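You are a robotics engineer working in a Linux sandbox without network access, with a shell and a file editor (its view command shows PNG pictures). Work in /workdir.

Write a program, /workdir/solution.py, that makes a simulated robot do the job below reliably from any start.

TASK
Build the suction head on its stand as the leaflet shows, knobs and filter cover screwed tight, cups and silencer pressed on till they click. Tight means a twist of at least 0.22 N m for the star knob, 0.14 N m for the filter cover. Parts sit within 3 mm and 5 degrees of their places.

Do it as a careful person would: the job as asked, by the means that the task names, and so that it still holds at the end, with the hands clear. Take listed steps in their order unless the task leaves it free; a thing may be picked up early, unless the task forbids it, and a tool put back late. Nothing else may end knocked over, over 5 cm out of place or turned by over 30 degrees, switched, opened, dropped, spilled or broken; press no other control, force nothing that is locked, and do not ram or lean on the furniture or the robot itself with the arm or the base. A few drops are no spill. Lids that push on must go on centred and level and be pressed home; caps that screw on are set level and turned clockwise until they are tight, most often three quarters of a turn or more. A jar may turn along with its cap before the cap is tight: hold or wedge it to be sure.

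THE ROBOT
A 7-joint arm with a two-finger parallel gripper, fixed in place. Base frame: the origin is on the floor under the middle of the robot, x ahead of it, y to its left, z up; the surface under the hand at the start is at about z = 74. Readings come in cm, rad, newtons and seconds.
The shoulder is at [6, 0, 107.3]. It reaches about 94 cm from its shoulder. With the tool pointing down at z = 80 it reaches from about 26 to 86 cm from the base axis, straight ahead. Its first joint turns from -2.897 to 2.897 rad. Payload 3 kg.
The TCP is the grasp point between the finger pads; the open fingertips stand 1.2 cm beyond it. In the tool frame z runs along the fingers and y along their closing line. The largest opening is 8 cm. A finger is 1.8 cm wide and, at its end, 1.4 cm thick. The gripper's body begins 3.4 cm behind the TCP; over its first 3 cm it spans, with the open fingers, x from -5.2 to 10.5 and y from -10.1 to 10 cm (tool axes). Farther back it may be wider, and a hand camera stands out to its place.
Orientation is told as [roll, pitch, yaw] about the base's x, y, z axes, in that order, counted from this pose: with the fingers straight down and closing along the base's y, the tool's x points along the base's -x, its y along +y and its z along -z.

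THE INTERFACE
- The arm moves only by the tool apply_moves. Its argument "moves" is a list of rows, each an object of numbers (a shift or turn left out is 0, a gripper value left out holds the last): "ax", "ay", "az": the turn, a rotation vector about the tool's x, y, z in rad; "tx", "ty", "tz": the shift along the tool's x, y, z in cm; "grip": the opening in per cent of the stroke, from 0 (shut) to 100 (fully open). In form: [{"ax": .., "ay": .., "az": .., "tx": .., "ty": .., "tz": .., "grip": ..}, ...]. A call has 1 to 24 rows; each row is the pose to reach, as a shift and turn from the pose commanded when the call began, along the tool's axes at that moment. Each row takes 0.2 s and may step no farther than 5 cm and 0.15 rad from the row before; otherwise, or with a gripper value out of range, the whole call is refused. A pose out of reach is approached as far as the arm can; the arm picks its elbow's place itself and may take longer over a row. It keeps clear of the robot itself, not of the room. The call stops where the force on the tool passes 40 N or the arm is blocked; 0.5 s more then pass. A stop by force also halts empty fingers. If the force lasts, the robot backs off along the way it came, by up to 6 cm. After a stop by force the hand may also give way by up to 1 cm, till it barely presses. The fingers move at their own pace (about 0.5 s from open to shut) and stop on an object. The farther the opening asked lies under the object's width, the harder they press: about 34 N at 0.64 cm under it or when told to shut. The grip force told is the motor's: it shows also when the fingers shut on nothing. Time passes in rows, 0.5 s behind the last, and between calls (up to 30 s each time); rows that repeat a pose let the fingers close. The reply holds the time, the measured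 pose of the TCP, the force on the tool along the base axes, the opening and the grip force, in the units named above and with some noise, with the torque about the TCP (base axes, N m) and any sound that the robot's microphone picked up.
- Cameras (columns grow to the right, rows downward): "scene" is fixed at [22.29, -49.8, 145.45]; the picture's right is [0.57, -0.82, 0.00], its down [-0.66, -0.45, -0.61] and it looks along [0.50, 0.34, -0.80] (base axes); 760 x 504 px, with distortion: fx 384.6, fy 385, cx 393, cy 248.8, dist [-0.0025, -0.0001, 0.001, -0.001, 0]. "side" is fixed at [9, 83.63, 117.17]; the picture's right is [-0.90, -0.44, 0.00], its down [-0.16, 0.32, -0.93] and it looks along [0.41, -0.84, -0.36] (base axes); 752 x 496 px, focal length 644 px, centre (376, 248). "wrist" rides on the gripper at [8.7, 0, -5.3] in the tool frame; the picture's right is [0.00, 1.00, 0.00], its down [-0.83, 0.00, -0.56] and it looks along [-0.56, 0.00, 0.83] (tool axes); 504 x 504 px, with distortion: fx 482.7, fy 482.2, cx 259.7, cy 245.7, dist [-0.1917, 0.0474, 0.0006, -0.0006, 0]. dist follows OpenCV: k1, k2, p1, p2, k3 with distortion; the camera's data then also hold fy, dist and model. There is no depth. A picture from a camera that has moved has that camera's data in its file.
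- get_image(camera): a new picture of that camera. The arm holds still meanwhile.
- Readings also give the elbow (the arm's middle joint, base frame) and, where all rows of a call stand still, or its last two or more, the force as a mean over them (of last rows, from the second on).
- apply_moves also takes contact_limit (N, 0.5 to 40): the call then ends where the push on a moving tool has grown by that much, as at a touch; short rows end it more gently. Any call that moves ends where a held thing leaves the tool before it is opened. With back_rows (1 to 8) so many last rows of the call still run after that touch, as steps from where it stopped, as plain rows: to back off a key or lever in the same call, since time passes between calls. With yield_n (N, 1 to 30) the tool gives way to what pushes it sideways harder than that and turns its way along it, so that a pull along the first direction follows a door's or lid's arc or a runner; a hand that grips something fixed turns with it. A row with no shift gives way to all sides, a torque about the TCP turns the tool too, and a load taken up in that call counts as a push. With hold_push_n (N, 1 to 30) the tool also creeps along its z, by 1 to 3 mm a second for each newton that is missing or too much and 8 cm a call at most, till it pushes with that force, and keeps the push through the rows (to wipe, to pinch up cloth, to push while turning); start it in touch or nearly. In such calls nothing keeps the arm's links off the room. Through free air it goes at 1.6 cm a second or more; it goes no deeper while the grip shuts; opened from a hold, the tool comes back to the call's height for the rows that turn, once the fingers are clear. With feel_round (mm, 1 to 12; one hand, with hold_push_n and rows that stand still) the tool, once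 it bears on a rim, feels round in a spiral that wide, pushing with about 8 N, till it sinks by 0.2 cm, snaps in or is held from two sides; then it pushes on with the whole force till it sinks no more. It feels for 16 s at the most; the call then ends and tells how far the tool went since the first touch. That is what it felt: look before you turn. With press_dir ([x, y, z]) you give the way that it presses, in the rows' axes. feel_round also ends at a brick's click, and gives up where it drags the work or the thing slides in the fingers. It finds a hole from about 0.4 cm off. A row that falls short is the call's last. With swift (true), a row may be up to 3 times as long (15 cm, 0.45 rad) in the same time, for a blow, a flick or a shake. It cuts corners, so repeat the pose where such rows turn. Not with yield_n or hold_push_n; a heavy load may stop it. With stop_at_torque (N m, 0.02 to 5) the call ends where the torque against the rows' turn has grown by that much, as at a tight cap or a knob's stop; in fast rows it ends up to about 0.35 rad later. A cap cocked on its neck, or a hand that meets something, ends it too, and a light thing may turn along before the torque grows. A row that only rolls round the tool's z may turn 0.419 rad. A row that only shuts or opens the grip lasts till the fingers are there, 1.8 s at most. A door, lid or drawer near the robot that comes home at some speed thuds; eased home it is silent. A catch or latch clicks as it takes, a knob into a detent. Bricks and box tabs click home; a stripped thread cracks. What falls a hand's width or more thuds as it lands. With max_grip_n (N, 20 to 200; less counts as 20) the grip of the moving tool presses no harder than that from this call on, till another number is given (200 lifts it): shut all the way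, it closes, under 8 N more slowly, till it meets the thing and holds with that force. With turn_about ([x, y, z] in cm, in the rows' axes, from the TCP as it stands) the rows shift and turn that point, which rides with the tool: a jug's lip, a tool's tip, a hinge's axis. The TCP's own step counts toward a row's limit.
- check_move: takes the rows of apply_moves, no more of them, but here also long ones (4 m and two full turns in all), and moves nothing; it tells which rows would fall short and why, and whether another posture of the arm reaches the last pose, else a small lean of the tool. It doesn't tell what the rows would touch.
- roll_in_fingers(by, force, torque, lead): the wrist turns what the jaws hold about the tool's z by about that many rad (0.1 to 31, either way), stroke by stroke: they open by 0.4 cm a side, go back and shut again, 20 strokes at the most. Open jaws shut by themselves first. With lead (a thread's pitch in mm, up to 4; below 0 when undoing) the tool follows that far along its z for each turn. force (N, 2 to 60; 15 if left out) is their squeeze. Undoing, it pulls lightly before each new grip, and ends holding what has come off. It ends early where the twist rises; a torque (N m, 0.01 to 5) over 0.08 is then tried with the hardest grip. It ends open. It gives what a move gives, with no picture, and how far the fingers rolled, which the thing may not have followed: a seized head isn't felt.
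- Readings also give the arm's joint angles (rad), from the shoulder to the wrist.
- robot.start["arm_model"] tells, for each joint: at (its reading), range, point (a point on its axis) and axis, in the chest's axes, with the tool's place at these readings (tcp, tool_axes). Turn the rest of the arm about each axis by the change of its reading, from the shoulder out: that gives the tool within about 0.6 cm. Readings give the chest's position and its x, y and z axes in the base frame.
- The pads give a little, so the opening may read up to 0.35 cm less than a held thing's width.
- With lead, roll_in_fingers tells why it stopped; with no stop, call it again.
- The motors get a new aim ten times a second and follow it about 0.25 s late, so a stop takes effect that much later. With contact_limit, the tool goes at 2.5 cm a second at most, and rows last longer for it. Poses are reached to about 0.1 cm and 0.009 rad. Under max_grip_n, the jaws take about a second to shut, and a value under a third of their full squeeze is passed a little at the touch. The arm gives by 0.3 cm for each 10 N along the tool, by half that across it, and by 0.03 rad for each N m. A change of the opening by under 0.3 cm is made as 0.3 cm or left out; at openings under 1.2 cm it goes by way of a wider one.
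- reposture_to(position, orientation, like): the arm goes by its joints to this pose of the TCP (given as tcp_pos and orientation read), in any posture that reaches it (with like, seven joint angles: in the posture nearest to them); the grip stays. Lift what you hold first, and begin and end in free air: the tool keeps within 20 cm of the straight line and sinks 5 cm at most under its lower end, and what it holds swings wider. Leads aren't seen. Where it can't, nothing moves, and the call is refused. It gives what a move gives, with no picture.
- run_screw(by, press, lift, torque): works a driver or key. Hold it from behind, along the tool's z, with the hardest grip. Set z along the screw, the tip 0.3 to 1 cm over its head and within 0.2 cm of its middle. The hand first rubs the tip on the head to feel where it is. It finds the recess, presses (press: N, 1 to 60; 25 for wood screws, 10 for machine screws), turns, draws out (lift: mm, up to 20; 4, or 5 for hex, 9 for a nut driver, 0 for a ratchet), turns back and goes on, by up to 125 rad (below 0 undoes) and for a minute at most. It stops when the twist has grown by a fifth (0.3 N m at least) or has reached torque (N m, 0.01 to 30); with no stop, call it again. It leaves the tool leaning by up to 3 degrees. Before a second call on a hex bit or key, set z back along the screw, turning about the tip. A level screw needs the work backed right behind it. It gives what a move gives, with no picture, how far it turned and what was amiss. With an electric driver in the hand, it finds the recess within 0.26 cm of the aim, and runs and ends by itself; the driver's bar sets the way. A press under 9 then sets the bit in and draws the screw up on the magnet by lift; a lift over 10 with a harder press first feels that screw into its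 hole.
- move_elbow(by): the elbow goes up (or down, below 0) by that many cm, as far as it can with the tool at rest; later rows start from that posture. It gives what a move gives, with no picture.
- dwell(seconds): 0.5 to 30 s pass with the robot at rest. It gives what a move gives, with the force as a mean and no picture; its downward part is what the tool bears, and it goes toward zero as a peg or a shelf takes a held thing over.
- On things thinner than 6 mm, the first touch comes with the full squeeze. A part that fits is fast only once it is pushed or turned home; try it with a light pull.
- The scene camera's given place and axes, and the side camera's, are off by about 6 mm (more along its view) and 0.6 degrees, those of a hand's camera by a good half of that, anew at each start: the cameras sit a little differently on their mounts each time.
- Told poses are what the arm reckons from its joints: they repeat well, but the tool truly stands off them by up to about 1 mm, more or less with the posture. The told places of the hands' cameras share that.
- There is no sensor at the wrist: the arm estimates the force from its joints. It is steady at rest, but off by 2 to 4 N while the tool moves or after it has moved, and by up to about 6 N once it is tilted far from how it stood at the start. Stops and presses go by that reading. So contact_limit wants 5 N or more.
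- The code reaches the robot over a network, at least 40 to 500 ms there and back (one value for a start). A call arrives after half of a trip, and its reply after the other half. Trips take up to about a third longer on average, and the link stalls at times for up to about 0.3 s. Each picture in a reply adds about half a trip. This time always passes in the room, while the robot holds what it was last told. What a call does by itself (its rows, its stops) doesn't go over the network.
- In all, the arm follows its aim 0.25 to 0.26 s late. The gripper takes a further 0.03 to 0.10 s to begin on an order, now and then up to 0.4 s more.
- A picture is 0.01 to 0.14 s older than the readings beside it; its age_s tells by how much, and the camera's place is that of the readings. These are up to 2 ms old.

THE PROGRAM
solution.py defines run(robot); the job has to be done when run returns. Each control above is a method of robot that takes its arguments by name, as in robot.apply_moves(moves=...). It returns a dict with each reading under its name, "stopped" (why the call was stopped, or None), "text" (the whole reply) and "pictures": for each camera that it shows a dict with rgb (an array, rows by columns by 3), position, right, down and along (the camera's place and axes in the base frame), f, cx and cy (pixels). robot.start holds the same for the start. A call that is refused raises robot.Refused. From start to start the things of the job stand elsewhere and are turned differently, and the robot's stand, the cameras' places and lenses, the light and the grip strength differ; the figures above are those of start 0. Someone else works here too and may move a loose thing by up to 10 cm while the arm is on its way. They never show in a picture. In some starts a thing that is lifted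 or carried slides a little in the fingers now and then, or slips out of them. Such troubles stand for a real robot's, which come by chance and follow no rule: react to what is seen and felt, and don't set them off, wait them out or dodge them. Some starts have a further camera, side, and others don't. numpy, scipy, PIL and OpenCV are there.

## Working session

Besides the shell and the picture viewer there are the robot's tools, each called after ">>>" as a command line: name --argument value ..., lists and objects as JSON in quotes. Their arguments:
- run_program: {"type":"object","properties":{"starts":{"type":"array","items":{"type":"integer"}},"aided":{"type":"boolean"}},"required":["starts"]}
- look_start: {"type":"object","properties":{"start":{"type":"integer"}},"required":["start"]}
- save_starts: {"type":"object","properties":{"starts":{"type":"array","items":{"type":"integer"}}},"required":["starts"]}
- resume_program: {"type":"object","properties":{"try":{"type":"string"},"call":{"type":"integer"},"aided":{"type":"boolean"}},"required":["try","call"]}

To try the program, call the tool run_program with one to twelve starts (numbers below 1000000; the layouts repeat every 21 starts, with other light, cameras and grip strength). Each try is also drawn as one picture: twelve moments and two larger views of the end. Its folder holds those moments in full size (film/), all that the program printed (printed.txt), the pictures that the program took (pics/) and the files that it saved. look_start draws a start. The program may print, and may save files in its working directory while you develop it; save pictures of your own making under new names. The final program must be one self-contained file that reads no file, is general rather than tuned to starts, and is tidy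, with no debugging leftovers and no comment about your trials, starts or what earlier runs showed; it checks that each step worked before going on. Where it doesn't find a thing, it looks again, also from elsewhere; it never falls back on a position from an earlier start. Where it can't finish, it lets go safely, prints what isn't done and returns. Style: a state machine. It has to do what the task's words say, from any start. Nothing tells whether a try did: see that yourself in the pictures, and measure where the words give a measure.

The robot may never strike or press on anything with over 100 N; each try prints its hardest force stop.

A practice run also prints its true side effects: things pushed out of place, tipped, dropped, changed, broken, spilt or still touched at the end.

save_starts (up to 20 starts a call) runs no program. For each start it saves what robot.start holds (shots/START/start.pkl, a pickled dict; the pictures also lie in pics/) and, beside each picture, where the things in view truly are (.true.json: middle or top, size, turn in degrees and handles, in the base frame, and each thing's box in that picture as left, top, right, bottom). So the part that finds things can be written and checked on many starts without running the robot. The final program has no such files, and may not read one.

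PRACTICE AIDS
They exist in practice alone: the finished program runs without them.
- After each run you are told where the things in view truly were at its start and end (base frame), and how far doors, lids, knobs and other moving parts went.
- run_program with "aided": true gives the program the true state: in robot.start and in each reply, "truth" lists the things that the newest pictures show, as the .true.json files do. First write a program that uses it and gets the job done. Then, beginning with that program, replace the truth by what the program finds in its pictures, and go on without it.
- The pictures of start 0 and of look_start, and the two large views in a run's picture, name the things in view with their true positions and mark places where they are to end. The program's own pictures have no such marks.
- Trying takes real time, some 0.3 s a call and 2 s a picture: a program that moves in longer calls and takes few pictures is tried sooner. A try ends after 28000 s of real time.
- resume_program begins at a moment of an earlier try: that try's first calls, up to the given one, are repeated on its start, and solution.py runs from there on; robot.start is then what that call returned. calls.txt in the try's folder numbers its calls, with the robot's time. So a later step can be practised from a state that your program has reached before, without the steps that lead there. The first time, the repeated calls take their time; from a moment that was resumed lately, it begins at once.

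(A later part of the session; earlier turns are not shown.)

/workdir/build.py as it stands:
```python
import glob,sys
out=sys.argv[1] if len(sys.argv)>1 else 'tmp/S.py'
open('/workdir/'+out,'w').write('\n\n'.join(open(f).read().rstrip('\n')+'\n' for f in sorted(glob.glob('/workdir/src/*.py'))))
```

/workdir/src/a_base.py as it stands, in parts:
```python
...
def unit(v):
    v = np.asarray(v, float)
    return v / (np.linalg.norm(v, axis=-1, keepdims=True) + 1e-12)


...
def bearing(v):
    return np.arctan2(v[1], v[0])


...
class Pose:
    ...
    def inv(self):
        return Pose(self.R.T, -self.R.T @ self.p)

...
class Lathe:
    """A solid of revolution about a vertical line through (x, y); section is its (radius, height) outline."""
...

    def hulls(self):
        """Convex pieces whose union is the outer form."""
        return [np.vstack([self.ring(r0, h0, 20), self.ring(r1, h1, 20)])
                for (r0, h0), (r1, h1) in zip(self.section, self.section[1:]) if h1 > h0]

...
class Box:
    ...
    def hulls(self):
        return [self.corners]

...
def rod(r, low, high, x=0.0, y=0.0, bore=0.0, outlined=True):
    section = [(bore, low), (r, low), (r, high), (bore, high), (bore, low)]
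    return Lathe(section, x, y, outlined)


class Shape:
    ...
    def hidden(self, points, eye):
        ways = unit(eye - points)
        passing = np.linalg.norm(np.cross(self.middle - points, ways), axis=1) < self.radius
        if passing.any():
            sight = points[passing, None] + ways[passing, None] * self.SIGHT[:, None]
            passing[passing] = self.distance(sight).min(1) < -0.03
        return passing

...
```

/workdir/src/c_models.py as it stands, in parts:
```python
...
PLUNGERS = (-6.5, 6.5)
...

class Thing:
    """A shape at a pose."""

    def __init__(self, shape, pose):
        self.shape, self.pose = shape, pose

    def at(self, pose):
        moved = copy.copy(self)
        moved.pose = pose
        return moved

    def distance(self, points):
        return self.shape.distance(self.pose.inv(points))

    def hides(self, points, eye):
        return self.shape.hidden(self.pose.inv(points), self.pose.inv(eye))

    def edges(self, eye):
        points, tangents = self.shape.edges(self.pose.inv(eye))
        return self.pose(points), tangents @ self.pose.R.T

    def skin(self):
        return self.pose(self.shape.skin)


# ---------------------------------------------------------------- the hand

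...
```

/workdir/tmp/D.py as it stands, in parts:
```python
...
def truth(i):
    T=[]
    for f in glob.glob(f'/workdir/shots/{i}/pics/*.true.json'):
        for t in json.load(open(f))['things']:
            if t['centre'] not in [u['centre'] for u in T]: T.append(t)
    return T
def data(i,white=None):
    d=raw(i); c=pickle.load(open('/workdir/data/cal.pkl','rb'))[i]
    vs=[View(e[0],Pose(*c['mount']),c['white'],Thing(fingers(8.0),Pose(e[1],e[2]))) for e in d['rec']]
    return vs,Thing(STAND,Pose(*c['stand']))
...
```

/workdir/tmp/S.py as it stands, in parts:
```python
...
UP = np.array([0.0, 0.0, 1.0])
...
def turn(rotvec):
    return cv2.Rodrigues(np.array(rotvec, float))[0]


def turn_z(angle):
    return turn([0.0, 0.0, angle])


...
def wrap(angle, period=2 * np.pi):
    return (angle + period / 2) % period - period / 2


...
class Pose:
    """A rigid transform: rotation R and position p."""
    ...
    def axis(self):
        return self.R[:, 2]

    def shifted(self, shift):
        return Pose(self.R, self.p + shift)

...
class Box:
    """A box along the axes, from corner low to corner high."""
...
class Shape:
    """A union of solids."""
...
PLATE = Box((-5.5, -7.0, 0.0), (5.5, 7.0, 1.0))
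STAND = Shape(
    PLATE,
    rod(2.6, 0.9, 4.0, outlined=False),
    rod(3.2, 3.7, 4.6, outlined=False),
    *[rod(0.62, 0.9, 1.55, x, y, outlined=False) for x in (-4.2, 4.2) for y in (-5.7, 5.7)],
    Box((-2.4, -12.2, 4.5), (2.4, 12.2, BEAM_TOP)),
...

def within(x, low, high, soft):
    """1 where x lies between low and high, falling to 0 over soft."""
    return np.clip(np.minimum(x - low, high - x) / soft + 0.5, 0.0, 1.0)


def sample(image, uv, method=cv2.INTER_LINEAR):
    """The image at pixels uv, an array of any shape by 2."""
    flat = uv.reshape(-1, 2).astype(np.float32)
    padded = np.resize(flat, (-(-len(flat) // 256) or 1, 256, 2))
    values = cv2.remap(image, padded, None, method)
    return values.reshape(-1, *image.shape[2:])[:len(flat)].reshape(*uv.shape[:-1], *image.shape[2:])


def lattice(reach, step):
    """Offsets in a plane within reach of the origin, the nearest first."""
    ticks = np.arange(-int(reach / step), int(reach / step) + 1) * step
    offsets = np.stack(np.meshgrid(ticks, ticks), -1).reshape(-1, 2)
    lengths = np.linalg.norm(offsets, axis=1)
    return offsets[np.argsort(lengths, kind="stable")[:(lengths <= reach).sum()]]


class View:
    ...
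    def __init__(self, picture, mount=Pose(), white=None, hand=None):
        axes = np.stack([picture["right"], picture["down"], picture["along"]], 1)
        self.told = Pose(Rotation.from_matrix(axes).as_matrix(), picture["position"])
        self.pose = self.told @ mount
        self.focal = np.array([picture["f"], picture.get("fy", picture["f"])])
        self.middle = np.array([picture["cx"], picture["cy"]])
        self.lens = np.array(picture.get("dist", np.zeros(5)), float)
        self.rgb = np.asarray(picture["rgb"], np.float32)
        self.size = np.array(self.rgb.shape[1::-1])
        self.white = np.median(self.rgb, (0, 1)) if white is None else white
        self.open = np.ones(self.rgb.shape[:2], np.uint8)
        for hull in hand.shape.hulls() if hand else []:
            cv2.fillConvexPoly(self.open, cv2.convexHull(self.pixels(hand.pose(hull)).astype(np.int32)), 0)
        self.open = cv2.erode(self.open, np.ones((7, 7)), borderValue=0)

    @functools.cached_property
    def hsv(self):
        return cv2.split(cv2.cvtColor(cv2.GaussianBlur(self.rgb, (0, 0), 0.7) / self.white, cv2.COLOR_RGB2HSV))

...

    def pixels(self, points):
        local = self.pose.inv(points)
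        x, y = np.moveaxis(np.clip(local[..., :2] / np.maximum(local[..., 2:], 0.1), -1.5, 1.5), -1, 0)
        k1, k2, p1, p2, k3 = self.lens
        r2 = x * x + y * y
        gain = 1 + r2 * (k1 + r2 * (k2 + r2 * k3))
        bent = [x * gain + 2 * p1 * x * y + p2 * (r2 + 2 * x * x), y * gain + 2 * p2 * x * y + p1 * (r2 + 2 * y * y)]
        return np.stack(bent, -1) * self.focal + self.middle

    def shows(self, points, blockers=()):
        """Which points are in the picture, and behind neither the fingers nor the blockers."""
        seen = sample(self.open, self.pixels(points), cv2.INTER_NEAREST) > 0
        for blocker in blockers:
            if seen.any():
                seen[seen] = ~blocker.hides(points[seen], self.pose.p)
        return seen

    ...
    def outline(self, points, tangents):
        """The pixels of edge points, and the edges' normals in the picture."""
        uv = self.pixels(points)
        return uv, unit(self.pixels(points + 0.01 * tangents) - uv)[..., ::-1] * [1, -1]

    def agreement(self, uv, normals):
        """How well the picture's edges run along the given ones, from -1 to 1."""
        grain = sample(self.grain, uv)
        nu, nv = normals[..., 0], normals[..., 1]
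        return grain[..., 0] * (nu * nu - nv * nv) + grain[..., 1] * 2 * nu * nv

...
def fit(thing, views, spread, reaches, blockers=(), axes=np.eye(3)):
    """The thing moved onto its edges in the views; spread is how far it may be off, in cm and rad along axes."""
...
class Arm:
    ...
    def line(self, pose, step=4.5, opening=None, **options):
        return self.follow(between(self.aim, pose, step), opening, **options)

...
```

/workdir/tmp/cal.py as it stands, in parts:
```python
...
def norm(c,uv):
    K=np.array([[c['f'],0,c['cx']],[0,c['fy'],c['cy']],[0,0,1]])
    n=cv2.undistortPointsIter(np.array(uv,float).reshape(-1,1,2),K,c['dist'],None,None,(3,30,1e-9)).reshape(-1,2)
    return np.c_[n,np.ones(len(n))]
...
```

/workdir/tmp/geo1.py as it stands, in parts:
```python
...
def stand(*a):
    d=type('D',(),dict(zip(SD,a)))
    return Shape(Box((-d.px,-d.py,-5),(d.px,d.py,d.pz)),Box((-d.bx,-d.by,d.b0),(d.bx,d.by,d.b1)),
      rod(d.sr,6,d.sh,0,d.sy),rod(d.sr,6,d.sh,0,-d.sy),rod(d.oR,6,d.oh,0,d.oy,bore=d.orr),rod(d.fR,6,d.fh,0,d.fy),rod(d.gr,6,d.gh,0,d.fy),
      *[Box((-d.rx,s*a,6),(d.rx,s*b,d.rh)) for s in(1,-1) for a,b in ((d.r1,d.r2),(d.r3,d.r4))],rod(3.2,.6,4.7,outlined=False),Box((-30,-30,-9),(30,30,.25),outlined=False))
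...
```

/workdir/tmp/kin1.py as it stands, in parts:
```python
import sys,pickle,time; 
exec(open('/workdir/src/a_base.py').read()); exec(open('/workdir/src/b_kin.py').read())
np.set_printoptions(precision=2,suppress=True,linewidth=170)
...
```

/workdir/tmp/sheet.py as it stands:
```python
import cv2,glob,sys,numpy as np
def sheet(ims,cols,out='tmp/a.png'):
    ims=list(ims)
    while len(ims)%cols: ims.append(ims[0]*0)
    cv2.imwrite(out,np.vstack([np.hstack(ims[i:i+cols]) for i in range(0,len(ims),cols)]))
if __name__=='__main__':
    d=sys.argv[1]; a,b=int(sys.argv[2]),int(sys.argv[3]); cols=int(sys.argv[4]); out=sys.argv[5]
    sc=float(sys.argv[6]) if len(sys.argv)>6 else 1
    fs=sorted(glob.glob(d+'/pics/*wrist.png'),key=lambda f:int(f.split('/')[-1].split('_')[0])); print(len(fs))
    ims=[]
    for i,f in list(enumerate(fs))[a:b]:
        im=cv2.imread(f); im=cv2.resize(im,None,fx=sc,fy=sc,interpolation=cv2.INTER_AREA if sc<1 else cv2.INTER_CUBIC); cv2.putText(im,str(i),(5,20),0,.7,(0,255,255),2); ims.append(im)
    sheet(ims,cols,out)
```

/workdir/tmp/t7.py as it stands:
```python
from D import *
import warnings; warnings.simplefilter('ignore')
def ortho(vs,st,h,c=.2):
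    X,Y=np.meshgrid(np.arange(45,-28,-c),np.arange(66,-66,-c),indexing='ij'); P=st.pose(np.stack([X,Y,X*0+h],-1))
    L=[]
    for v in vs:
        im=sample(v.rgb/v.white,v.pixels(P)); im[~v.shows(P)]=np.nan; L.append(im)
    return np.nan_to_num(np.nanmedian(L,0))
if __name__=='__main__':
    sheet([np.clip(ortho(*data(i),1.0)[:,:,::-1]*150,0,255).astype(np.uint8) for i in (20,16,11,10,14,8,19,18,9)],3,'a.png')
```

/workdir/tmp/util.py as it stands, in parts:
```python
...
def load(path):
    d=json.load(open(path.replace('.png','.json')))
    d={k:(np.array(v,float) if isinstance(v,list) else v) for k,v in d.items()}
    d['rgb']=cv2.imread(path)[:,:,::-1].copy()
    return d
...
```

View /workdir/tmp/a.png

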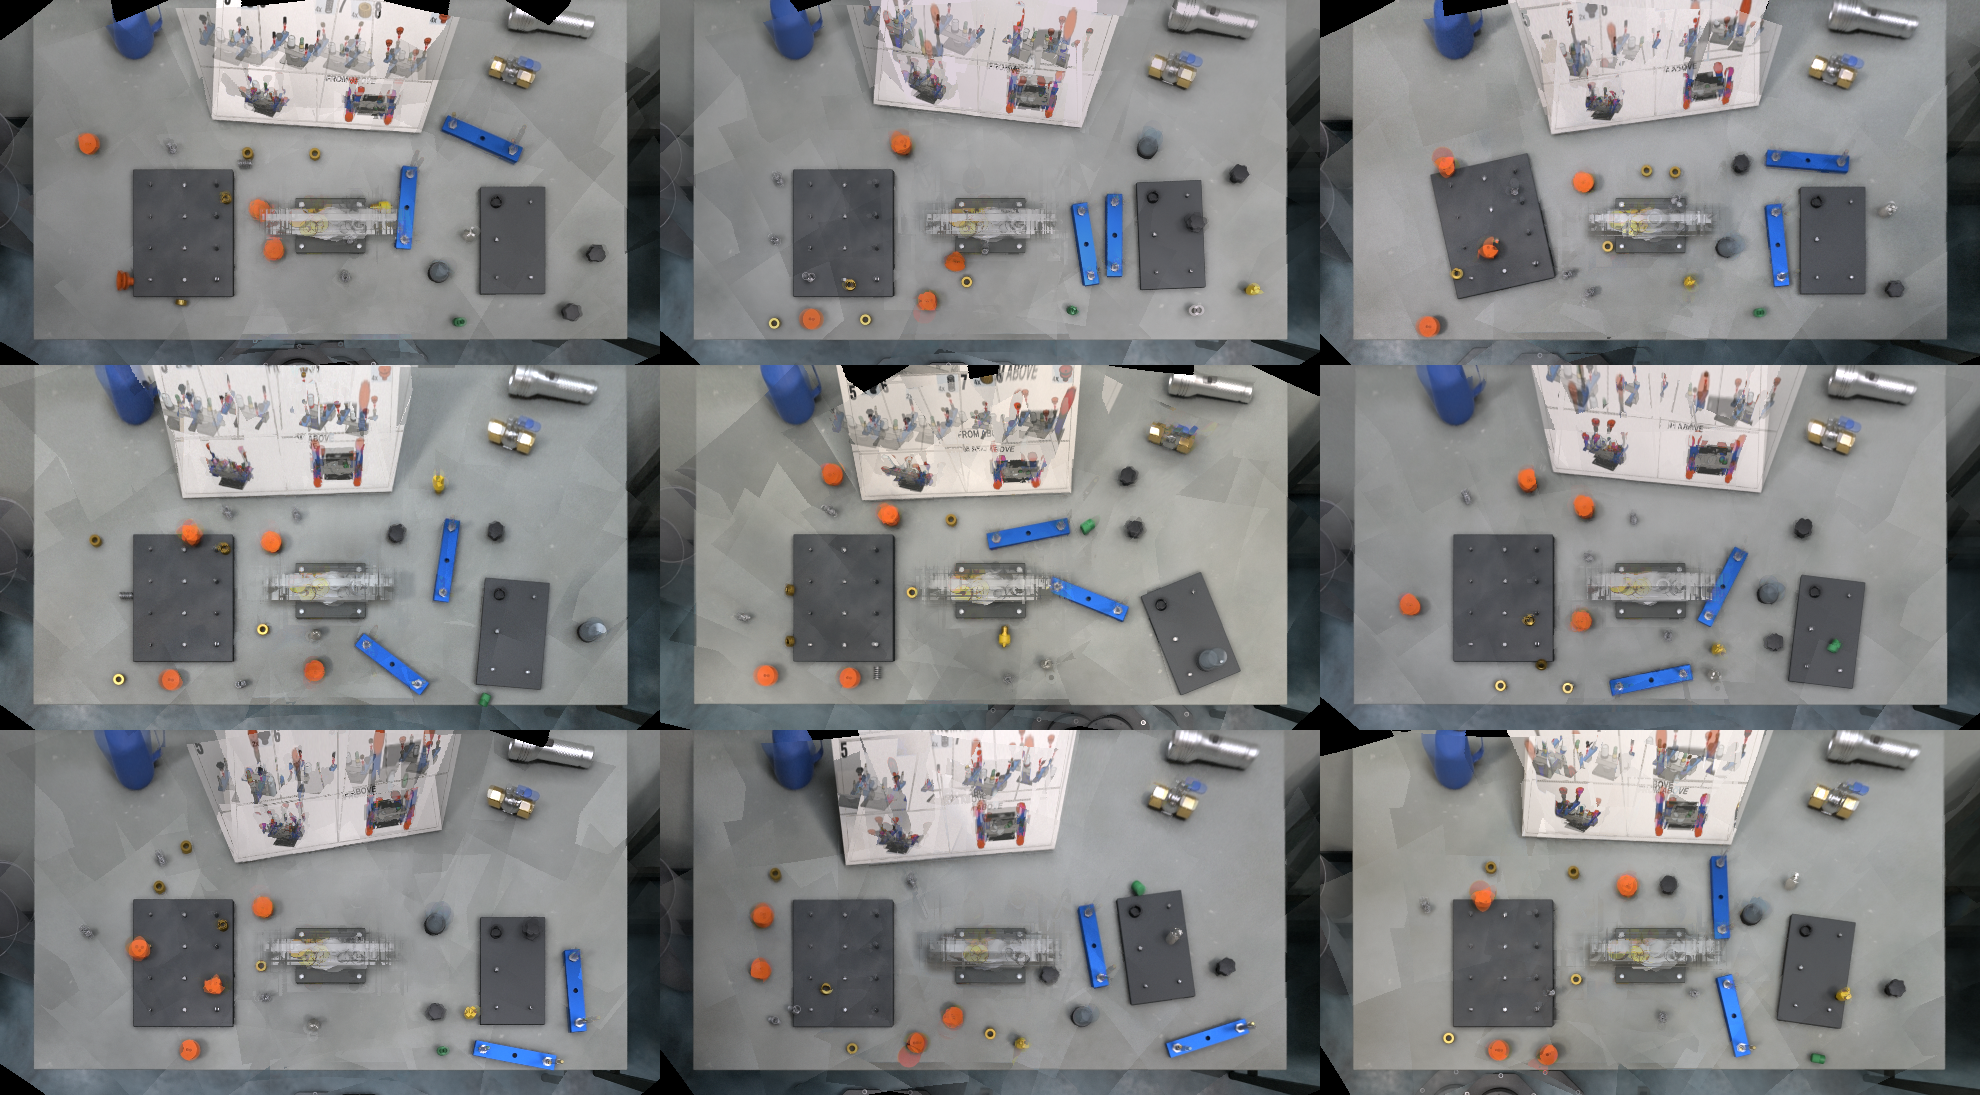

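```bash
cd /workdir/tmp; cat > t8.py <<'E'
from D import *
from t7 import ortho
acc={0:[],1:[]}; out=[]; TR={}
for i in (2,3,4,7,9,10,12,13,17,20,21):
    vs,st=data(i); o=ortho(vs,st,1.0); m=(o.max(2)<.72)&(o.max(2)>.1); m[345:]=0; m[:130]=0; m[:,:40]=0; m[:,620:]=0
    m=cv2.morphologyEx(cv2.morphologyEx(m.astype(np.uint8),cv2.MORPH_CLOSE,np.ones((5,5))),cv2.MORPH_OPEN,cv2.getStructuringElement(2,(41,41)))
    for c in cv2.findContours(m,0,1)[0]:
        (u,v),(w,h),a=cv2.minAreaRect(c)
        if w*h*.04<230: continue
        if w>h: w,h,a=h,w,a-90
        k=int(w*h*.04<400); size=[(25.3,20),(21.3,13)][k]
        T=st.pose@Pose(turn_z(-np.radians(wrap(a,180))),[45-v*.2,66-u*.2,0])
        t=fit(Thing(Shape(Box((-size[0]/2,-size[1]/2,0),(size[0]/2,size[1]/2,1))),T),vs,[1,1,.01,1e-4,1e-4,.1],[12,8,4,3,2],[st])
        X,Y=np.meshgrid(np.arange(14,-14,-.04),np.arange(12,-12,-.04),indexing='ij'); P=t.pose(np.stack([X,Y,X*0+1.],-1)); TR[i,k]=(t.pose.R,t.pose.p)
        if i in (2,3,20,21,12):
          for vv in vs:
            im=sample(vv.rgb/vv.white,vv.pixels(P)); im[~vv.shows(P)]=np.nan; acc[k].append(im[...,1].astype(np.float16))
ims=[np.clip(np.nan_to_num(np.nanmedian(np.array(acc[k]),0)).astype(np.float32)*250,0,255).astype(np.uint8) for k in (0,1)]
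ims=[cv2.cvtColor(im,8) for im in ims]
for im in ims:
    for x in range(-12,13,2): cv2.putText(im,str(x),(0,int((14-x)/.04)+4),0,.4,(0,0,255)); cv2.line(im,(25,int((14-x)/.04)),(35,int((14-x)/.04)),(0,0,255))
sheet(ims,2,'a.png'); pickle.dump(TR,open('TR.pkl','wb'))
E
python3 t8.py 2>&1 | tail -3; cd ..; python3 - <<'E'
import cv2,glob,sys
sys.path.insert(0,'tmp')
from sheet import sheet
fs=sorted(glob.glob('runs/004_start0/pics/*wrist.png'),key=lambda f:int(f.split('/')[-1].split('_')[0]))
def c(i,u,v,r): 
    im=cv2.getRectSubPix(cv2.imread(fs[i]),(2*r,2*r),(u,v)); im=((im/255.)**.7*255).astype('uint8'); return cv2.resize(im,(400,400),interpolation=cv2.INTER_CUBIC)
sheet([c(46,248,236,55),c(45,249,248,40),c(37,255,243,60),c(38,255,218,70),c(36,395,335,50),c(42,175,135,40),c(44,255,240,90),c(30,80,160,100)],4,'tmp/b.png')
E
```

```text
(no output)
```

View /workdir/tmp/a.png

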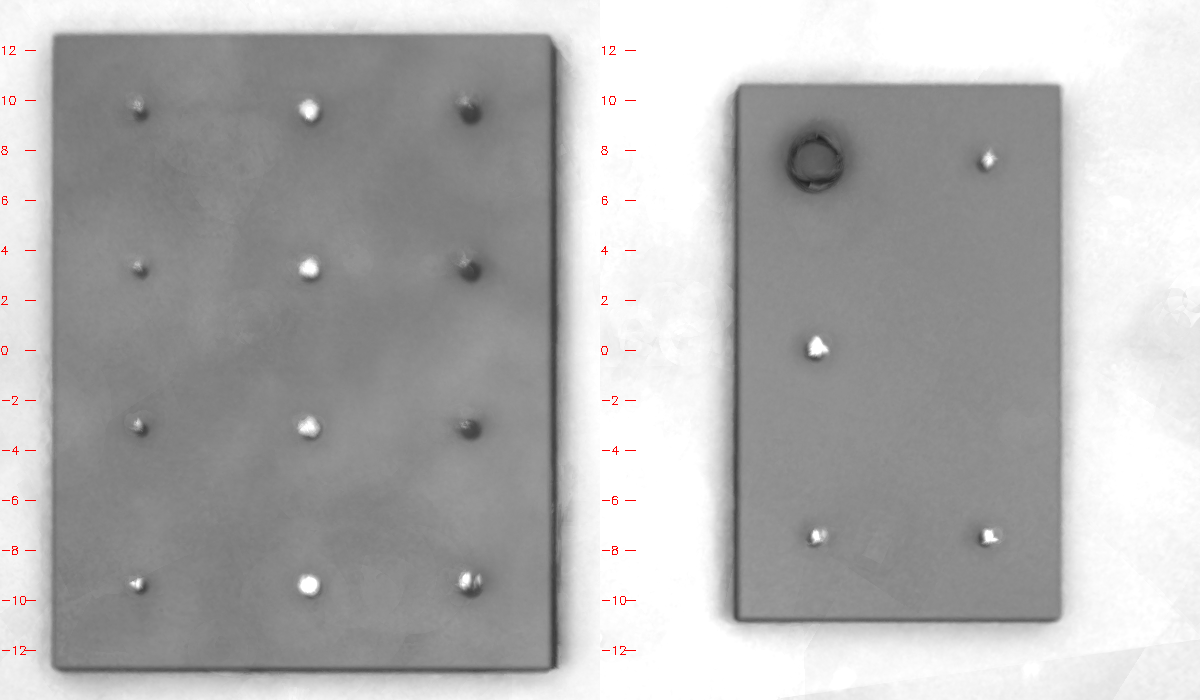

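View /workdir/tmp/b.png

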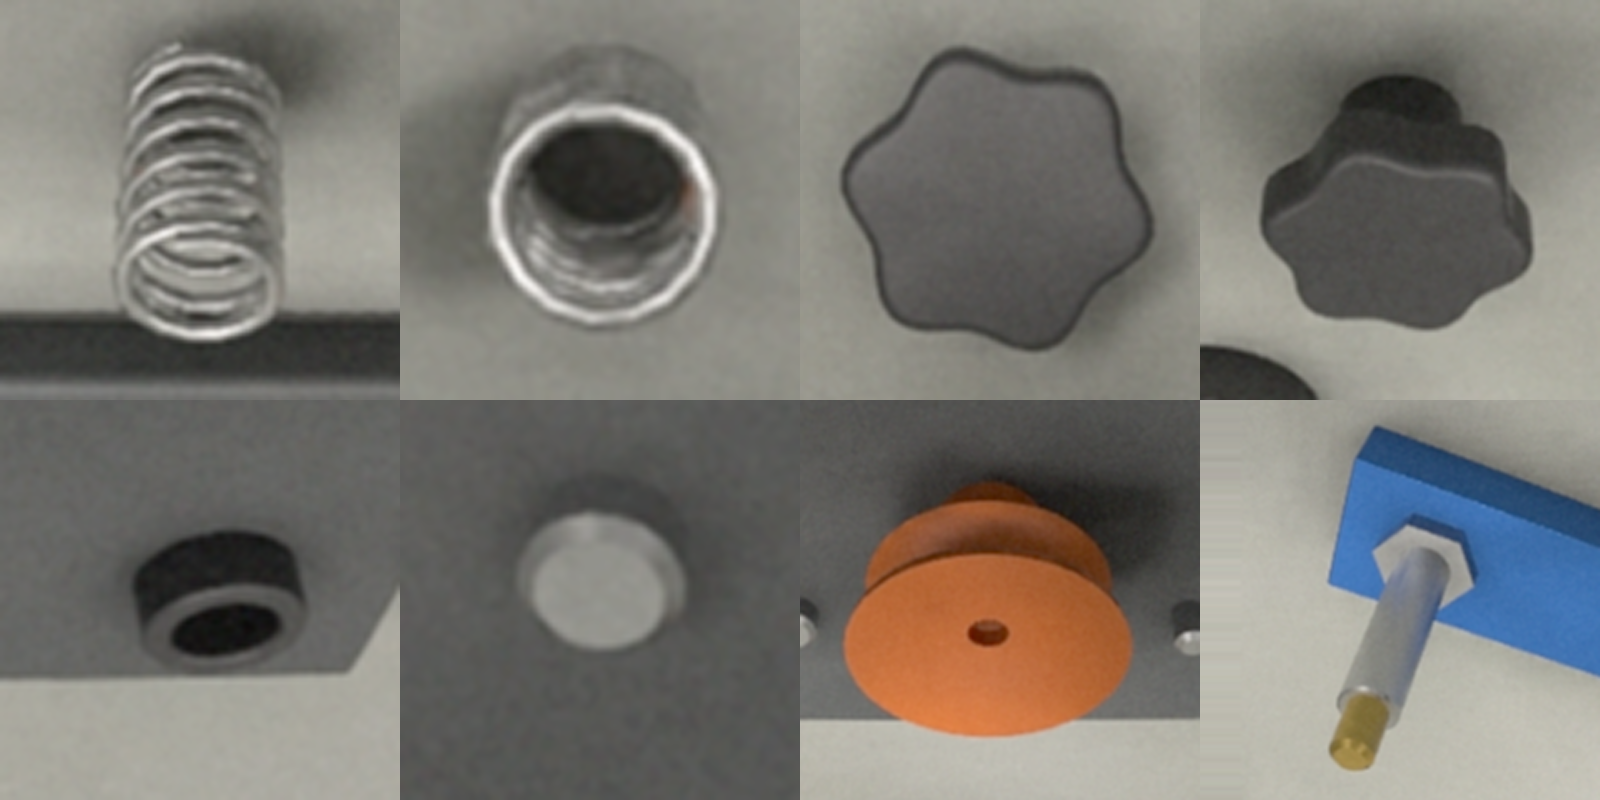

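```bash
cd /workdir; python3 - <<'E'
s=open('src/c_models.py').read()
a=s.index('class Thing')
s=s[:a]+'''TRAY_TOP = 1.0
TRAYS = (
    Shape(Box((-12.65, -10.0, 0.0), (12.65, 10.0, TRAY_TOP)),
          *[rod(r, 0.9, 1.7, x, y) for x in (-9.5, -3.15, 3.2, 9.55) for y, r in ((6.6, 0.32), (-0.3, 0.47), (-6.7, 0.47))]),
    Shape(Box((-10.65, -6.5, 0.0), (10.65, 6.5, TRAY_TOP)), rod(1.15, 0.9, 2.0, 7.55, 3.35, bore=0.75),
          *[rod(0.4, 0.9, 1.7, x, y) for x, y in ((7.6, -3.5), (0.1, 3.3), (-7.45, 3.3), (-7.45, -3.55))]))


class Kind:
    """A kind of part. Its frame has the origin in the middle of its foot and z up, as it sits in the finished head."""

    def __init__(self, name, count, shape, tint, tilts, band, width, tinted=None, two_way=False):
        self.name, self.count, self.shape = name, count, shape
        self.tint, self.tinted = tint, tinted or shape
        self.tilts = np.radians(tilts)
        self.band, self.width = band, width
        self.two_way = two_way


def turned(*section):
    return Shape(Lathe(section))


BAR = Box((-8.2, -1.5, 0.0), (8.2, 1.5, 1.0))
PLUNGER = [(0, 0.9), (0.95, 0.9), (0.95, 1.55), (0.5, 1.55), (0.5, 5.2), (0.38, 5.2), (0.38, 6.15), (0, 6.15)]
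EJECTOR = Kind("ejector", 1, turned((0, 0), (0.7, 0), (0.7, 1.55), (1.1, 1.55), (1.1, 3.35), (0.4, 3.35), (0.4, 4.17), (0, 4.17)),
               "golden", (0, 90), (1.7, 3.3), 2.2)
FILTER = Kind("filter element", 1, Shape(rod(1.0, 0, 3.0, bore=0.55)), "pale", (0, 90), (0.6, 3.0), 2.0, two_way=True)
SILENCER = Kind("silencer", 1, turned((0.45, 0), (0.9, 0), (0.9, 2.35), (0, 2.35), (0, 1.0), (0.45, 1.0), (0.45, 0)),
                "green", (0, 90, 180), (0.3, 2.3), 1.8)
COVER = Kind("filter cover", 1, turned((1.55, 0), (2.0, 0), (2.0, 1.15), (1.84, 1.15), (1.84, 4.25), (0, 4.25), (0, 4.0), (1.55, 4.0), (1.55, 0)),
             "smoky", (0, 93, 180), (1.4, 4.2), 3.7)
ARM = Kind("cross arm", 2, Shape(BAR, rod(0.5, 1.0, 1.01), *[Lathe(PLUNGER, x) for x in PLUNGERS]),
           "blue", (0, 100), (2.0, 5.2), 1.0, tinted=Shape(BAR))
KNOB = Kind("star knob", 2, turned((0, 0), (0.88, 0), (0.88, 1.6), (1.64, 1.6), (1.64, 2.45), (0, 2.45)),
            "dark", (0, 65, 180), (1.6, 2.45), 3.4)
SPRING = Kind("spring", 4, turned((0.6, 0), *[(0.73, h) for h in np.linspace(0, 2.6, 17)], (0.6, 2.6), (0.6, 0)),
              "wiry", (0, 90), (0.3, 2.6), 1.5, tinted=Shape(rod(0.8, 0, 2.6)), two_way=True)
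COLLAR = Kind("collar", 4, Shape(rod(1.07, 0, 1.0, bore=0.6)), "golden", (0, 45, 90), (0.0, 1.0), 2.15, two_way=True)
CUP = Kind("cup", 4, turned((0, 0), (0.8, 0), (0.8, 1.0), (1.79, 1.5), (1.05, 2.0), (2.0, 2.68), (0.3, 2.68), (0.3, 2.3), (0, 2.3)),
           "orange", (0, 62, 180), (1.3, 2.7), 4.0)
KINDS = (ARM, CUP, SILENCER, EJECTOR, COLLAR, COVER, KNOB, FILTER, SPRING)


'''+s[a:]
s=s.replace('''    """A shape at a pose."""

    def __init__(self, shape, pose):
        self.shape, self.pose = shape, pose
''','''    """A shape at a pose."""

    def __init__(self, shape, pose):
        self.shape, self.pose = shape, pose

    @property
    def middle(self):
        return self.pose(self.shape.middle)
''')
s=s.replace('''# ---------------------------------------------------------------- the hand''','''class Part(Thing):
    """One of the parts to be fitted."""

    def __init__(self, kind, pose):
        super().__init__(kind.shape, pose)
        self.kind = kind

    def probes(self, eye):
        return [self.pose(points) for points in self.kind.tinted.probes(self.pose.inv(eye))]


# ---------------------------------------------------------------- the hand''')
open('src/c_models.py','w').write(s)
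s=open('src/a_base.py').read()
a=s.index('    def edges(self, eye):\n        """The edges that can be seen'); b=s.index('    def hulls(self):\n        return [hull for')
s=s[:a]+'''    def seen_from(self, eye, method):
        """A method's point sets for an eye that is rounded, so that they can be kept for the next time."""
        R = turn_z(bearing(eye)) if self.round else np.eye(3)
        eye = (eye - self.middle) @ R
        step = 2.0 ** np.floor(np.log2(np.linalg.norm(eye) / 16))
        return [points @ R.T for points in method(*(np.round(eye / step) * step + self.middle))]

    def edges(self, eye):
        """Points and tangents of the edges that can be seen from eye."""
        return self.seen_from(eye, self.find_edges)

    def probes(self, eye):
        """Points that lie just inside the outline as seen from eye, and points just outside it."""
        return self.seen_from(eye, self.find_probes)

    @functools.lru_cache(8000)
    def find_edges(self, *eye):
        found = [solid.edges(np.array(eye)) for solid in self.solids if solid.outlined]
        points, tangents = (np.vstack(part) for part in zip(*found))
        seen = tangents.any(1) & ~self.hidden(points, np.array(eye))
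        return points[seen], tangents[seen]

    @functools.lru_cache(8000)
    def find_probes(self, *eye):
        points, tangents = self.find_edges(*eye)
        aside = 0.25 * unit(np.cross(tangents, eye - points))
        points = np.vstack([points + aside, points - aside])
        least = self.distance(points[:, None] + unit(eye - points)[:, None] * np.linspace(-4, 4, 60)[:, None]).min(1)
        return [chosen[::len(chosen) // 60 + 1] for chosen in (points[least < -0.08], points[least > 0.17])]

'''+s[b:]
open('src/a_base.py','w').write(s)
E
python3 build.py; cd tmp; cat >> D.py <<'E'
NAMES={'cross arm':ARM,'plunger spring':SPRING,'brass collar':COLLAR,'filter element':FILTER,'vacuum ejector':EJECTOR,'star knob':KNOB,'bellows cup':CUP}
E
cat > t9.py <<'E'
from D import *
S_={}
for i in range(1,22):
    vs,st=data(i)
    for t in truth(i):
        k=NAMES[t['name']]
        if t['tilt']>3: continue
        p=Part(k,Pose(turn_z(np.radians(t['yaw']+90)),[*t['centre'][:2],t['foot_top_z'][0]]))
        for v in vs:
            a,b=p.probes(v.pose.p)
            if v.shows(a,[st]).all():
                S_.setdefault(k.name,[]).append(np.stack([sample(c,v.pixels(a)) for c in v.hsv],1))
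    TR=pickle.load(open('TR.pkl','rb'))
    for v in vs:
        P=st.pose([[x,y,0] for x in np.arange(-20,17,2.) for y in np.arange(-55,55,2.) if abs(x)>14]); P=P[v.shows(P)]
        if len(P): S_.setdefault('table',[]).append(np.stack([sample(c,v.pixels(P)) for c in v.hsv],1))
        if (i,0) in TR:
            P=Pose(*TR[i,0])([[x,y,1] for x in np.arange(-11,11,1.) for y in (-3.5,3,9)]); P=P[v.shows(P)]
            if len(P): S_.setdefault('tray',[]).append(np.stack([sample(c,v.pixels(P)) for c in v.hsv],1))
for k,L in S_.items():
    A=np.vstack(L); q=[3,10,25,50,75,90,97]
    print('%-15s'%k,len(L),'h',np.percentile(A[:,0],q).round(0),'s',np.percentile(A[:,1],q),'v',np.percentile(A[:,2],q))
E
python3 t9.py
```

```text
cross arm       104 h [215. 216. 217. 218. 219. 220. 221.] s [0.39 0.62 0.71 0.75 0.78 0.79 0.81] v [0.53 0.65 0.99 1.29 1.53 1.71 1.87]
spring          409 h [ 23.  59. 195. 228. 252. 282. 321.] s [0.01 0.01 0.02 0.03 0.04 0.06 0.07] v [0.42 0.54 0.66 0.8  0.94 1.07 1.21]
collar          376 h [39. 41. 41. 42. 44. 48. 53.] s [0.2  0.4  0.55 0.59 0.63 0.7  0.82] v [0.28 0.44 0.66 1.01 1.46 1.76 1.91]
filter element  85 h [ 13.  23.  34.  47. 258. 320. 346.] s [0.01 0.02 0.02 0.04 0.06 0.09 0.13] v [0.36 0.51 0.73 1.32 1.64 1.77 1.87]
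ejector         61 h [40. 42. 44. 46. 47. 48. 50.] s [0.41 0.53 0.58 0.64 0.71 0.78 0.92] v [0.57 0.82 1.   1.38 1.58 1.76 1.92]
star knob       153 h [ 40.  82. 185. 224. 240. 259. 292.] s [0.01 0.02 0.03 0.04 0.06 0.08 0.1 ] v [0.14 0.21 0.33 0.43 0.52 0.6  0.7 ]
cup             146 h [14. 16. 17. 18. 19. 20. 20.] s [0.66 0.69 0.73 0.76 0.8  0.83 0.87] v [0.53 0.76 1.02 1.33 1.51 1.63 1.73]
table           378 h [ 21.  43.  60. 108. 187. 218. 247.] s [0.   0.01 0.01 0.02 0.04 0.06 0.75] v [0.63 0.82 0.92 1.02 1.11 1.2  1.37]
tray            81 h [ 21. 198. 210. 217. 223. 234. 258.] s [0.01 0.02 0.04 0.06 0.08 0.11 0.55] v [0.39 0.47 0.51 0.56 0.61 0.65 0.81]
```

```bash
cd /workdir; python3 - <<'E'
s=open('src/d_vision.py').read()
s=s.replace('''        self.open = np.ones(self.rgb.shape[:2], np.uint8)
        for hull in hand.shape.hulls() if hand else []:
            cv2.fillConvexPoly(self.open, cv2.convexHull(self.pixels(hand.pose(hull)).astype(np.int32)), 0)
        self.open = cv2.erode(self.open, np.ones((7, 7)), borderValue=0)
''','''        self.tints = {}
        self.open = cv2.erode(1 - self.cover([hand] if hand else []), np.ones((7, 7)), borderValue=0)

    def cover(self, things):
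        """A mask of the pixels that the things take up."""
        mask = np.zeros(self.rgb.shape[:2], np.uint8)
        for thing in things:
            for hull in thing.shape.hulls():
                cv2.fillConvexPoly(mask, cv2.convexHull(self.pixels(thing.pose(hull)).astype(np.int32)), 1)
        return mask

    def without(self, things):
        """The same view, blind to what lies on or behind the things."""
        rest = copy.copy(self)
        rest.open = self.open & (1 - self.cover(things))
        return rest
''')
s=s.replace('''    def pixels(self, points):''','''    def tint(self, name):
        """How well each pixel suits a kind of surface, from 0 to 1."""
        if name not in self.tints:
            hue, saturation, value = self.hsv
            grey = within(saturation, -1, 0.2, 0.1)
            if name == "dark":
                found = grey * within(value, -1, 0.68, 0.15)
            elif name == "pale":
                found = grey * (0.6 * within(value, 0.62, 9, 0.2) + 0.4 * within(value, 1.35, 9, 0.2))
            elif name == "smoky":
                found = within(hue, 180, 225, 15) * within(saturation, 0.13, 0.45, 0.06)
                found = np.maximum(found, grey * within(value, -1, 0.36, 0.1))
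            elif name == "wiry":
                detail = cv2.GaussianBlur(np.abs(value - cv2.GaussianBlur(value, (0, 0), 1.6)), (0, 0), 1.3)
                found = grey * within(detail, 0.028, 9, 0.025)
            else:
                low, high, least = HUES[name]
                found = within(hue, low, high, 6) * within(saturation, least, 9, 0.15)
            self.tints[name] = found.astype(np.float32)
        return self.tints[name]

    def pixels(self, points):''')
s=s.replace('''def within(''','''HUES = {"blue": (205, 232, 0.42), "orange": (3, 29, 0.5), "golden": (33, 63, 0.24), "green": (95, 170, 0.27)}


def within(''')
open('src/d_vision.py','w').write(s)
E
cat > src/d_vision2.py <<'E'
# ---------------------------------------------------------------- finding things

def likeness(part, views, shifts=np.zeros((1, 3)), blockers=(), terms=False):
    """How much the views look like the part when it is shifted by each of shifts, from 0 to 1."""
    total, weights = np.zeros((3, len(shifts))), 0.0
    for view in views:
        points, tangents = part.edges(view.pose.p)
        few = slice(None, None, len(points) // 100 + 1)
        points, tangents, (inner, outer) = points[few], tangents[few], part.probes(view.pose.p)
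        on_edge, inside, outside = (view.shows(group, blockers) for group in (points, inner, outer))
        if on_edge.mean() > 0.3 and inside.any() and outside.any():
            slide = (view.pixels(part.middle + shifts) - view.pixels(part.middle))[:, None]
            uv, normals = view.outline(points[on_edge], tangents[on_edge])
            tint, weight = view.tint(part.kind.tint), on_edge.mean() ** 2
            total += weight * np.array([view.agreement(uv + slide, normals).mean(1),
                                        sample(tint, view.pixels(inner[inside]) + slide).mean(1),
                                        sample(tint, view.pixels(outer[outside]) + slide).mean(1)])
            weights += weight
    edges, inside, outside = total / (weights + 0.1)
    if terms:
        return edges[0], inside[0], outside[0], weights
    return np.sqrt(np.maximum(edges, 0) * np.maximum(inside - 0.6 * outside, 0))


def resting(kind, R, spot, level):
    """A part turned by R, with its middle over spot and its lowest point at that level."""
    middle = R @ kind.shape.middle
    return Part(kind, Pose(R, [spot[0] - middle[0], spot[1] - middle[1], level - (kind.shape.corners @ R[2]).min()]))


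def attitudes(kind):
    """The ways in which a kind of part comes to rest."""
    for tilt in kind.tilts:
        period = np.pi if tilt == 0 or kind.two_way and tilt > 1.5 else 2 * np.pi
        step = 0.09 if not kind.shape.round else period if abs(np.sin(tilt)) < 0.01 else np.pi / 8
        for yaw in np.arange(0, period - 0.01, step):
            yield turn_z(yaw) @ turn([tilt, 0.0, 0.0])


def best_views(views, point, count):
    """The views that show the surroundings of a point best."""
    around = point + np.pad(lattice(1.6, 0.8), ((0, 0), (0, 1)))
    merits = np.array([view.shows(around).mean() ** 2 / np.linalg.norm(view.pose.p - point) for view in views])
    return [views[i] for i in np.argsort(-merits)[:count] if merits[i] > 0]


def match(kind, views, spot, levels, reach=1.3):
    """The part of that kind near spot that the views show best, and its likeness."""
    shifts, nudges = (np.pad(lattice(*grid), ((0, 0), (0, 1))) for grid in ((reach, 0.22), (0.25, 0.08)))
    tried = []
    for R, level in itertools.product(attitudes(kind), levels):
        part = resting(kind, R, spot, level)
        scores = likeness(part, views, shifts)
        tried.append((scores.max(), part.at(part.pose.shifted(shifts[scores.argmax()]))))
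    finals = []
    for _, part in sorted(tried, key=lambda pair: -pair[0])[:4]:
        part = part.at(part.pose.shifted(nudges[likeness(part, views, nudges).argmax()]))
        if not kind.shape.round or abs(part.pose.axis[2]) < 0.99:
            fitted = fit(part, views, [0.3, 0.3, 0.1, 0.15, 0.15, 0.15], (4, 3, 3, 2))
            part = max(part, fitted, key=lambda option: likeness(option, views)[0])
        finals.append((likeness(part, views)[0] + 0.03 * (part.pose.axis[2] > 0.99), part))
    return max(finals, key=lambda pair: pair[0])


class Plan:
    """A map of the table's surroundings as seen from above, in the stand's axes."""

    CELL = 0.4

    def __init__(self, frame):
        self.frame = frame
        x, y = np.meshgrid(np.arange(-32, 50, self.CELL), np.arange(-70, 70, self.CELL), indexing="ij")
        self.points = frame(np.stack([x, y, 0 * x], -1))
        self.corner = np.array([x[0, 0], y[0, 0]])

    def mean(self, views, image_of, height):
        """The mean over the views of an image at each cell, lifted to that height; 0 where nothing is seen."""
        points, total, count = self.points + height * UP, 0.0, 1e-6
        for view in views:
            uv = view.pixels(points)
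            seen = sample(view.open, uv, cv2.INTER_NEAREST)
            total, count = total + seen * sample(image_of(view), uv), count + seen
        return (total / count).astype(np.float32)

    def at(self, cells, points):
        """The values of a map at these points."""
        index = (self.frame.inv(points)[..., :2] - self.corner) / self.CELL
        return sample(cells.astype(np.float32), index[..., ::-1], cv2.INTER_NEAREST)


def find_trays(plan, views):
    dark = plan.mean(views, lambda view: view.tint("dark"), TRAY_TOP)
    offsets = np.moveaxis(np.mgrid[-48:49, -48:49], 0, -1) * plan.CELL
    trays = []
    for shape in TRAYS:
        best = (0.5, None)
        for yaw in np.arange(0, np.pi, 0.05):
            outside = (np.abs(offsets @ turn_z(yaw)[:2, :2]) - shape.solids[0].half[:2]).max(-1)
            body, border = (outside < 0) & (outside > -2.5), (outside > 0.2) & (outside < 1.8)
            scores = cv2.filter2D(dark, -1, body / body.sum() - border / border.sum(), borderType=cv2.BORDER_CONSTANT)
            if scores.max() > best[0]:
                best = (scores.max(), Pose(plan.frame.R @ turn_z(yaw), plan.points.reshape(-1, 3)[scores.argmax()]))
        if best[1]:
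            near = best_views(views, best[1].p, 5)
            board = fit(Thing(Shape(shape.solids[0]), best[1]), near, [1, 1, 0.02, 1e-4, 1e-4, 0.1], (10, 5, 3, 2))
            options = [Thing(shape, board.pose @ Pose(turn_z(yaw))) for yaw in (0.0, np.pi)]
            trays.append(max(options, key=lambda tray: sum(view.agreement(*view.outline(*tray.edges(view.pose.p))).mean()
                                                           for view in near)))
    return trays


def find_table(plan, views, trays):
    """The cells of the table's top: the rectangle along the stand's axes that plain grey fills round the stand."""
    plain = plan.mean(views, lambda view: within(view.hsv[2], 0.72, 9, 0.1) * within(view.hsv[1], -1, 0.1, 0.05), 0.0)
    return plain


def overlap(a, b):
    return min(a.distance(b.middle), b.distance(a.middle), np.linalg.norm(a.middle - b.middle) - 0.9) < 0.3


def candidates(kind, plan, views, allowed, levels_at):
    """Scored parts of a kind wherever its tint and some edges show in the views."""
    blur = 3.5 if kind is ARM else 0.8

    def clue(view):
        tint = view.tint(kind.tint)
        return tint * np.linalg.norm(view.grain, axis=2) if kind.tint in ("dark", "pale", "smoky") else tint

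    clues = cv2.GaussianBlur(plan.mean(views, clue, 1.0 + 0.3 * kind.shape.middle[2]) * allowed, (0, 0), 0.8 / plan.CELL)
    found = []
    for _ in range(kind.count + 12):
        if clues.max() < 0.06:
            break
        spot = plan.points.reshape(-1, 3)[clues.argmax()]
        if kind is ARM:
            labels = cv2.connectedComponents((clues > 0.6 * clues.max()).astype(np.uint8))[1]
            patch = labels == labels.flat[clues.argmax()]
            spot = plan.points[patch].mean(0)
            clues[cv2.dilate(patch.astype(np.uint8), np.ones((7, 7))) > 0] = 0
        clues[np.linalg.norm(plan.points - spot, axis=2) < 2.0] = 0
        score, part = match(kind, best_views(views, spot + UP, 4), spot, levels_at(spot))
        found.append((score, part))
        if score > 0.45:
            clues[part.distance(plan.points + UP) < 1.0] = 0
    return found
E
python3 build.py; cd tmp; cat > t10.py <<'E'
from D import *
import sys
BEAM=Shape(*STAND.solids[1:])
def det(i):
    vs,st=data(i); t=time.time()
    vs=[v.without([Thing(BEAM,st.pose)]) for v in vs]
    plan=Plan(st.pose); trays=find_trays(plan,vs)
    sup=[Thing(Shape(t.shape.solids[0]),t.pose) for t in trays]+[Thing(Shape(PLATE),st.pose)]
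    L=st.pose.inv(plan.points); allowed=(L[...,0]>-23.5)&(L[...,0]<29)&(abs(L[...,1])<59)
    edge=np.min([abs((np.abs(s.pose.inv(plan.points))-s.shape.solids[0].half)[...,:2].max(-1)) for s in sup],0)
    def levels(spot):
        d=min((np.abs(s.pose.inv(spot))-s.shape.solids[0].half)[:2].max() for s in sup)
        return [st.pose.p[2]+h for h,ok in ((0,d>-1.5),(1,d<1.5)) if ok]
    C=[]
    for k in KINDS: C+=[(s,p.kind.name,p.pose.R,p.pose.p,likeness(p,best_views(vs,p.middle,4),terms=True)) for s,p in candidates(k,plan,vs,allowed,levels)]
    pickle.dump((C,[(t.pose.R,t.pose.p) for t in trays]),open(f'/workdir/data/c{i}.pkl','wb')); print(i,len(trays),len(C),'%.0fs'%(time.time()-t),flush=True)
if __name__=='__main__':
    for i in map(int,sys.argv[1:]): det(i)
E
cat > t11.py <<'E'
from D import *
import sys
K={k.name:k for k in KINDS}
for i in map(int,sys.argv[1:]):
    C,_=pickle.load(open(f'/workdir/data/c{i}.pkl','rb')); T=truth(i); acc=[]; rej={}
    for s,n,R,p,tm in sorted(C,key=lambda c:-c[0]):
        P=Part(K[n],Pose(R,p))
        if any(overlap(P,a[1]) for a in acc): continue
        if sum(a[1].kind is P.kind for a in acc)<P.kind.count: acc.append((s,P,tm))
        else: rej.setdefault(n,s)
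    o=f'{i}: '
    for k in KINDS:
        o+=k.name[:3]+'['
        for s,P,tm in acc:
            if P.kind is k:
                t=[t for t in T if NAMES[t['name']] is k]; d=[np.linalg.norm(P.middle-u['centre']) for u in t]; tilt=np.degrees(np.arccos(P.pose.axis[2]))
                o+='%d'%(s*100)
                if d and min(d)<3:
                    u=t[np.argmin(d)]
                    if min(d)>.25: o+='(e%.1f)'%min(d)
                    if u['tilt']>3 or tilt>3: o+='(t%d/%d)'%(tilt,u['tilt'])
                else: o+=('?' if len(t)>=k.count else '')+('(t%d)'%tilt if tilt>3 else '')
                o+=' '
        o+='|%d] '%(rej.get(k.name,0)*100)
    print(o)
E
export OMP_NUM_THREADS=1; python3 t10.py 20 & python3 t10.py 16; wait; python3 t11.py 20 16
```

```text
16 2 118 41s
20 2 119 46s
20: cro[91 87 |28] cup[94 93 92 80(t60/60) |24] sil[93 |0] eje[77(t92/91) |30] col[90 89 80 74(t87/90) |62] fil[36(t89) |27] sta[78 77 |56] fil[28?(t95) |27] spr[80 32? 30? 30? |29] 
16: cro[90 90 |29] cup[94 93 92 87(t56/56) |24] sil[91 |0] eje[90 |28] col[94 91 87 78 |78] fil[57 |28] sta[82 63 |60] fil[66 |27] spr[32? 32? 31? 29? |29] 
```

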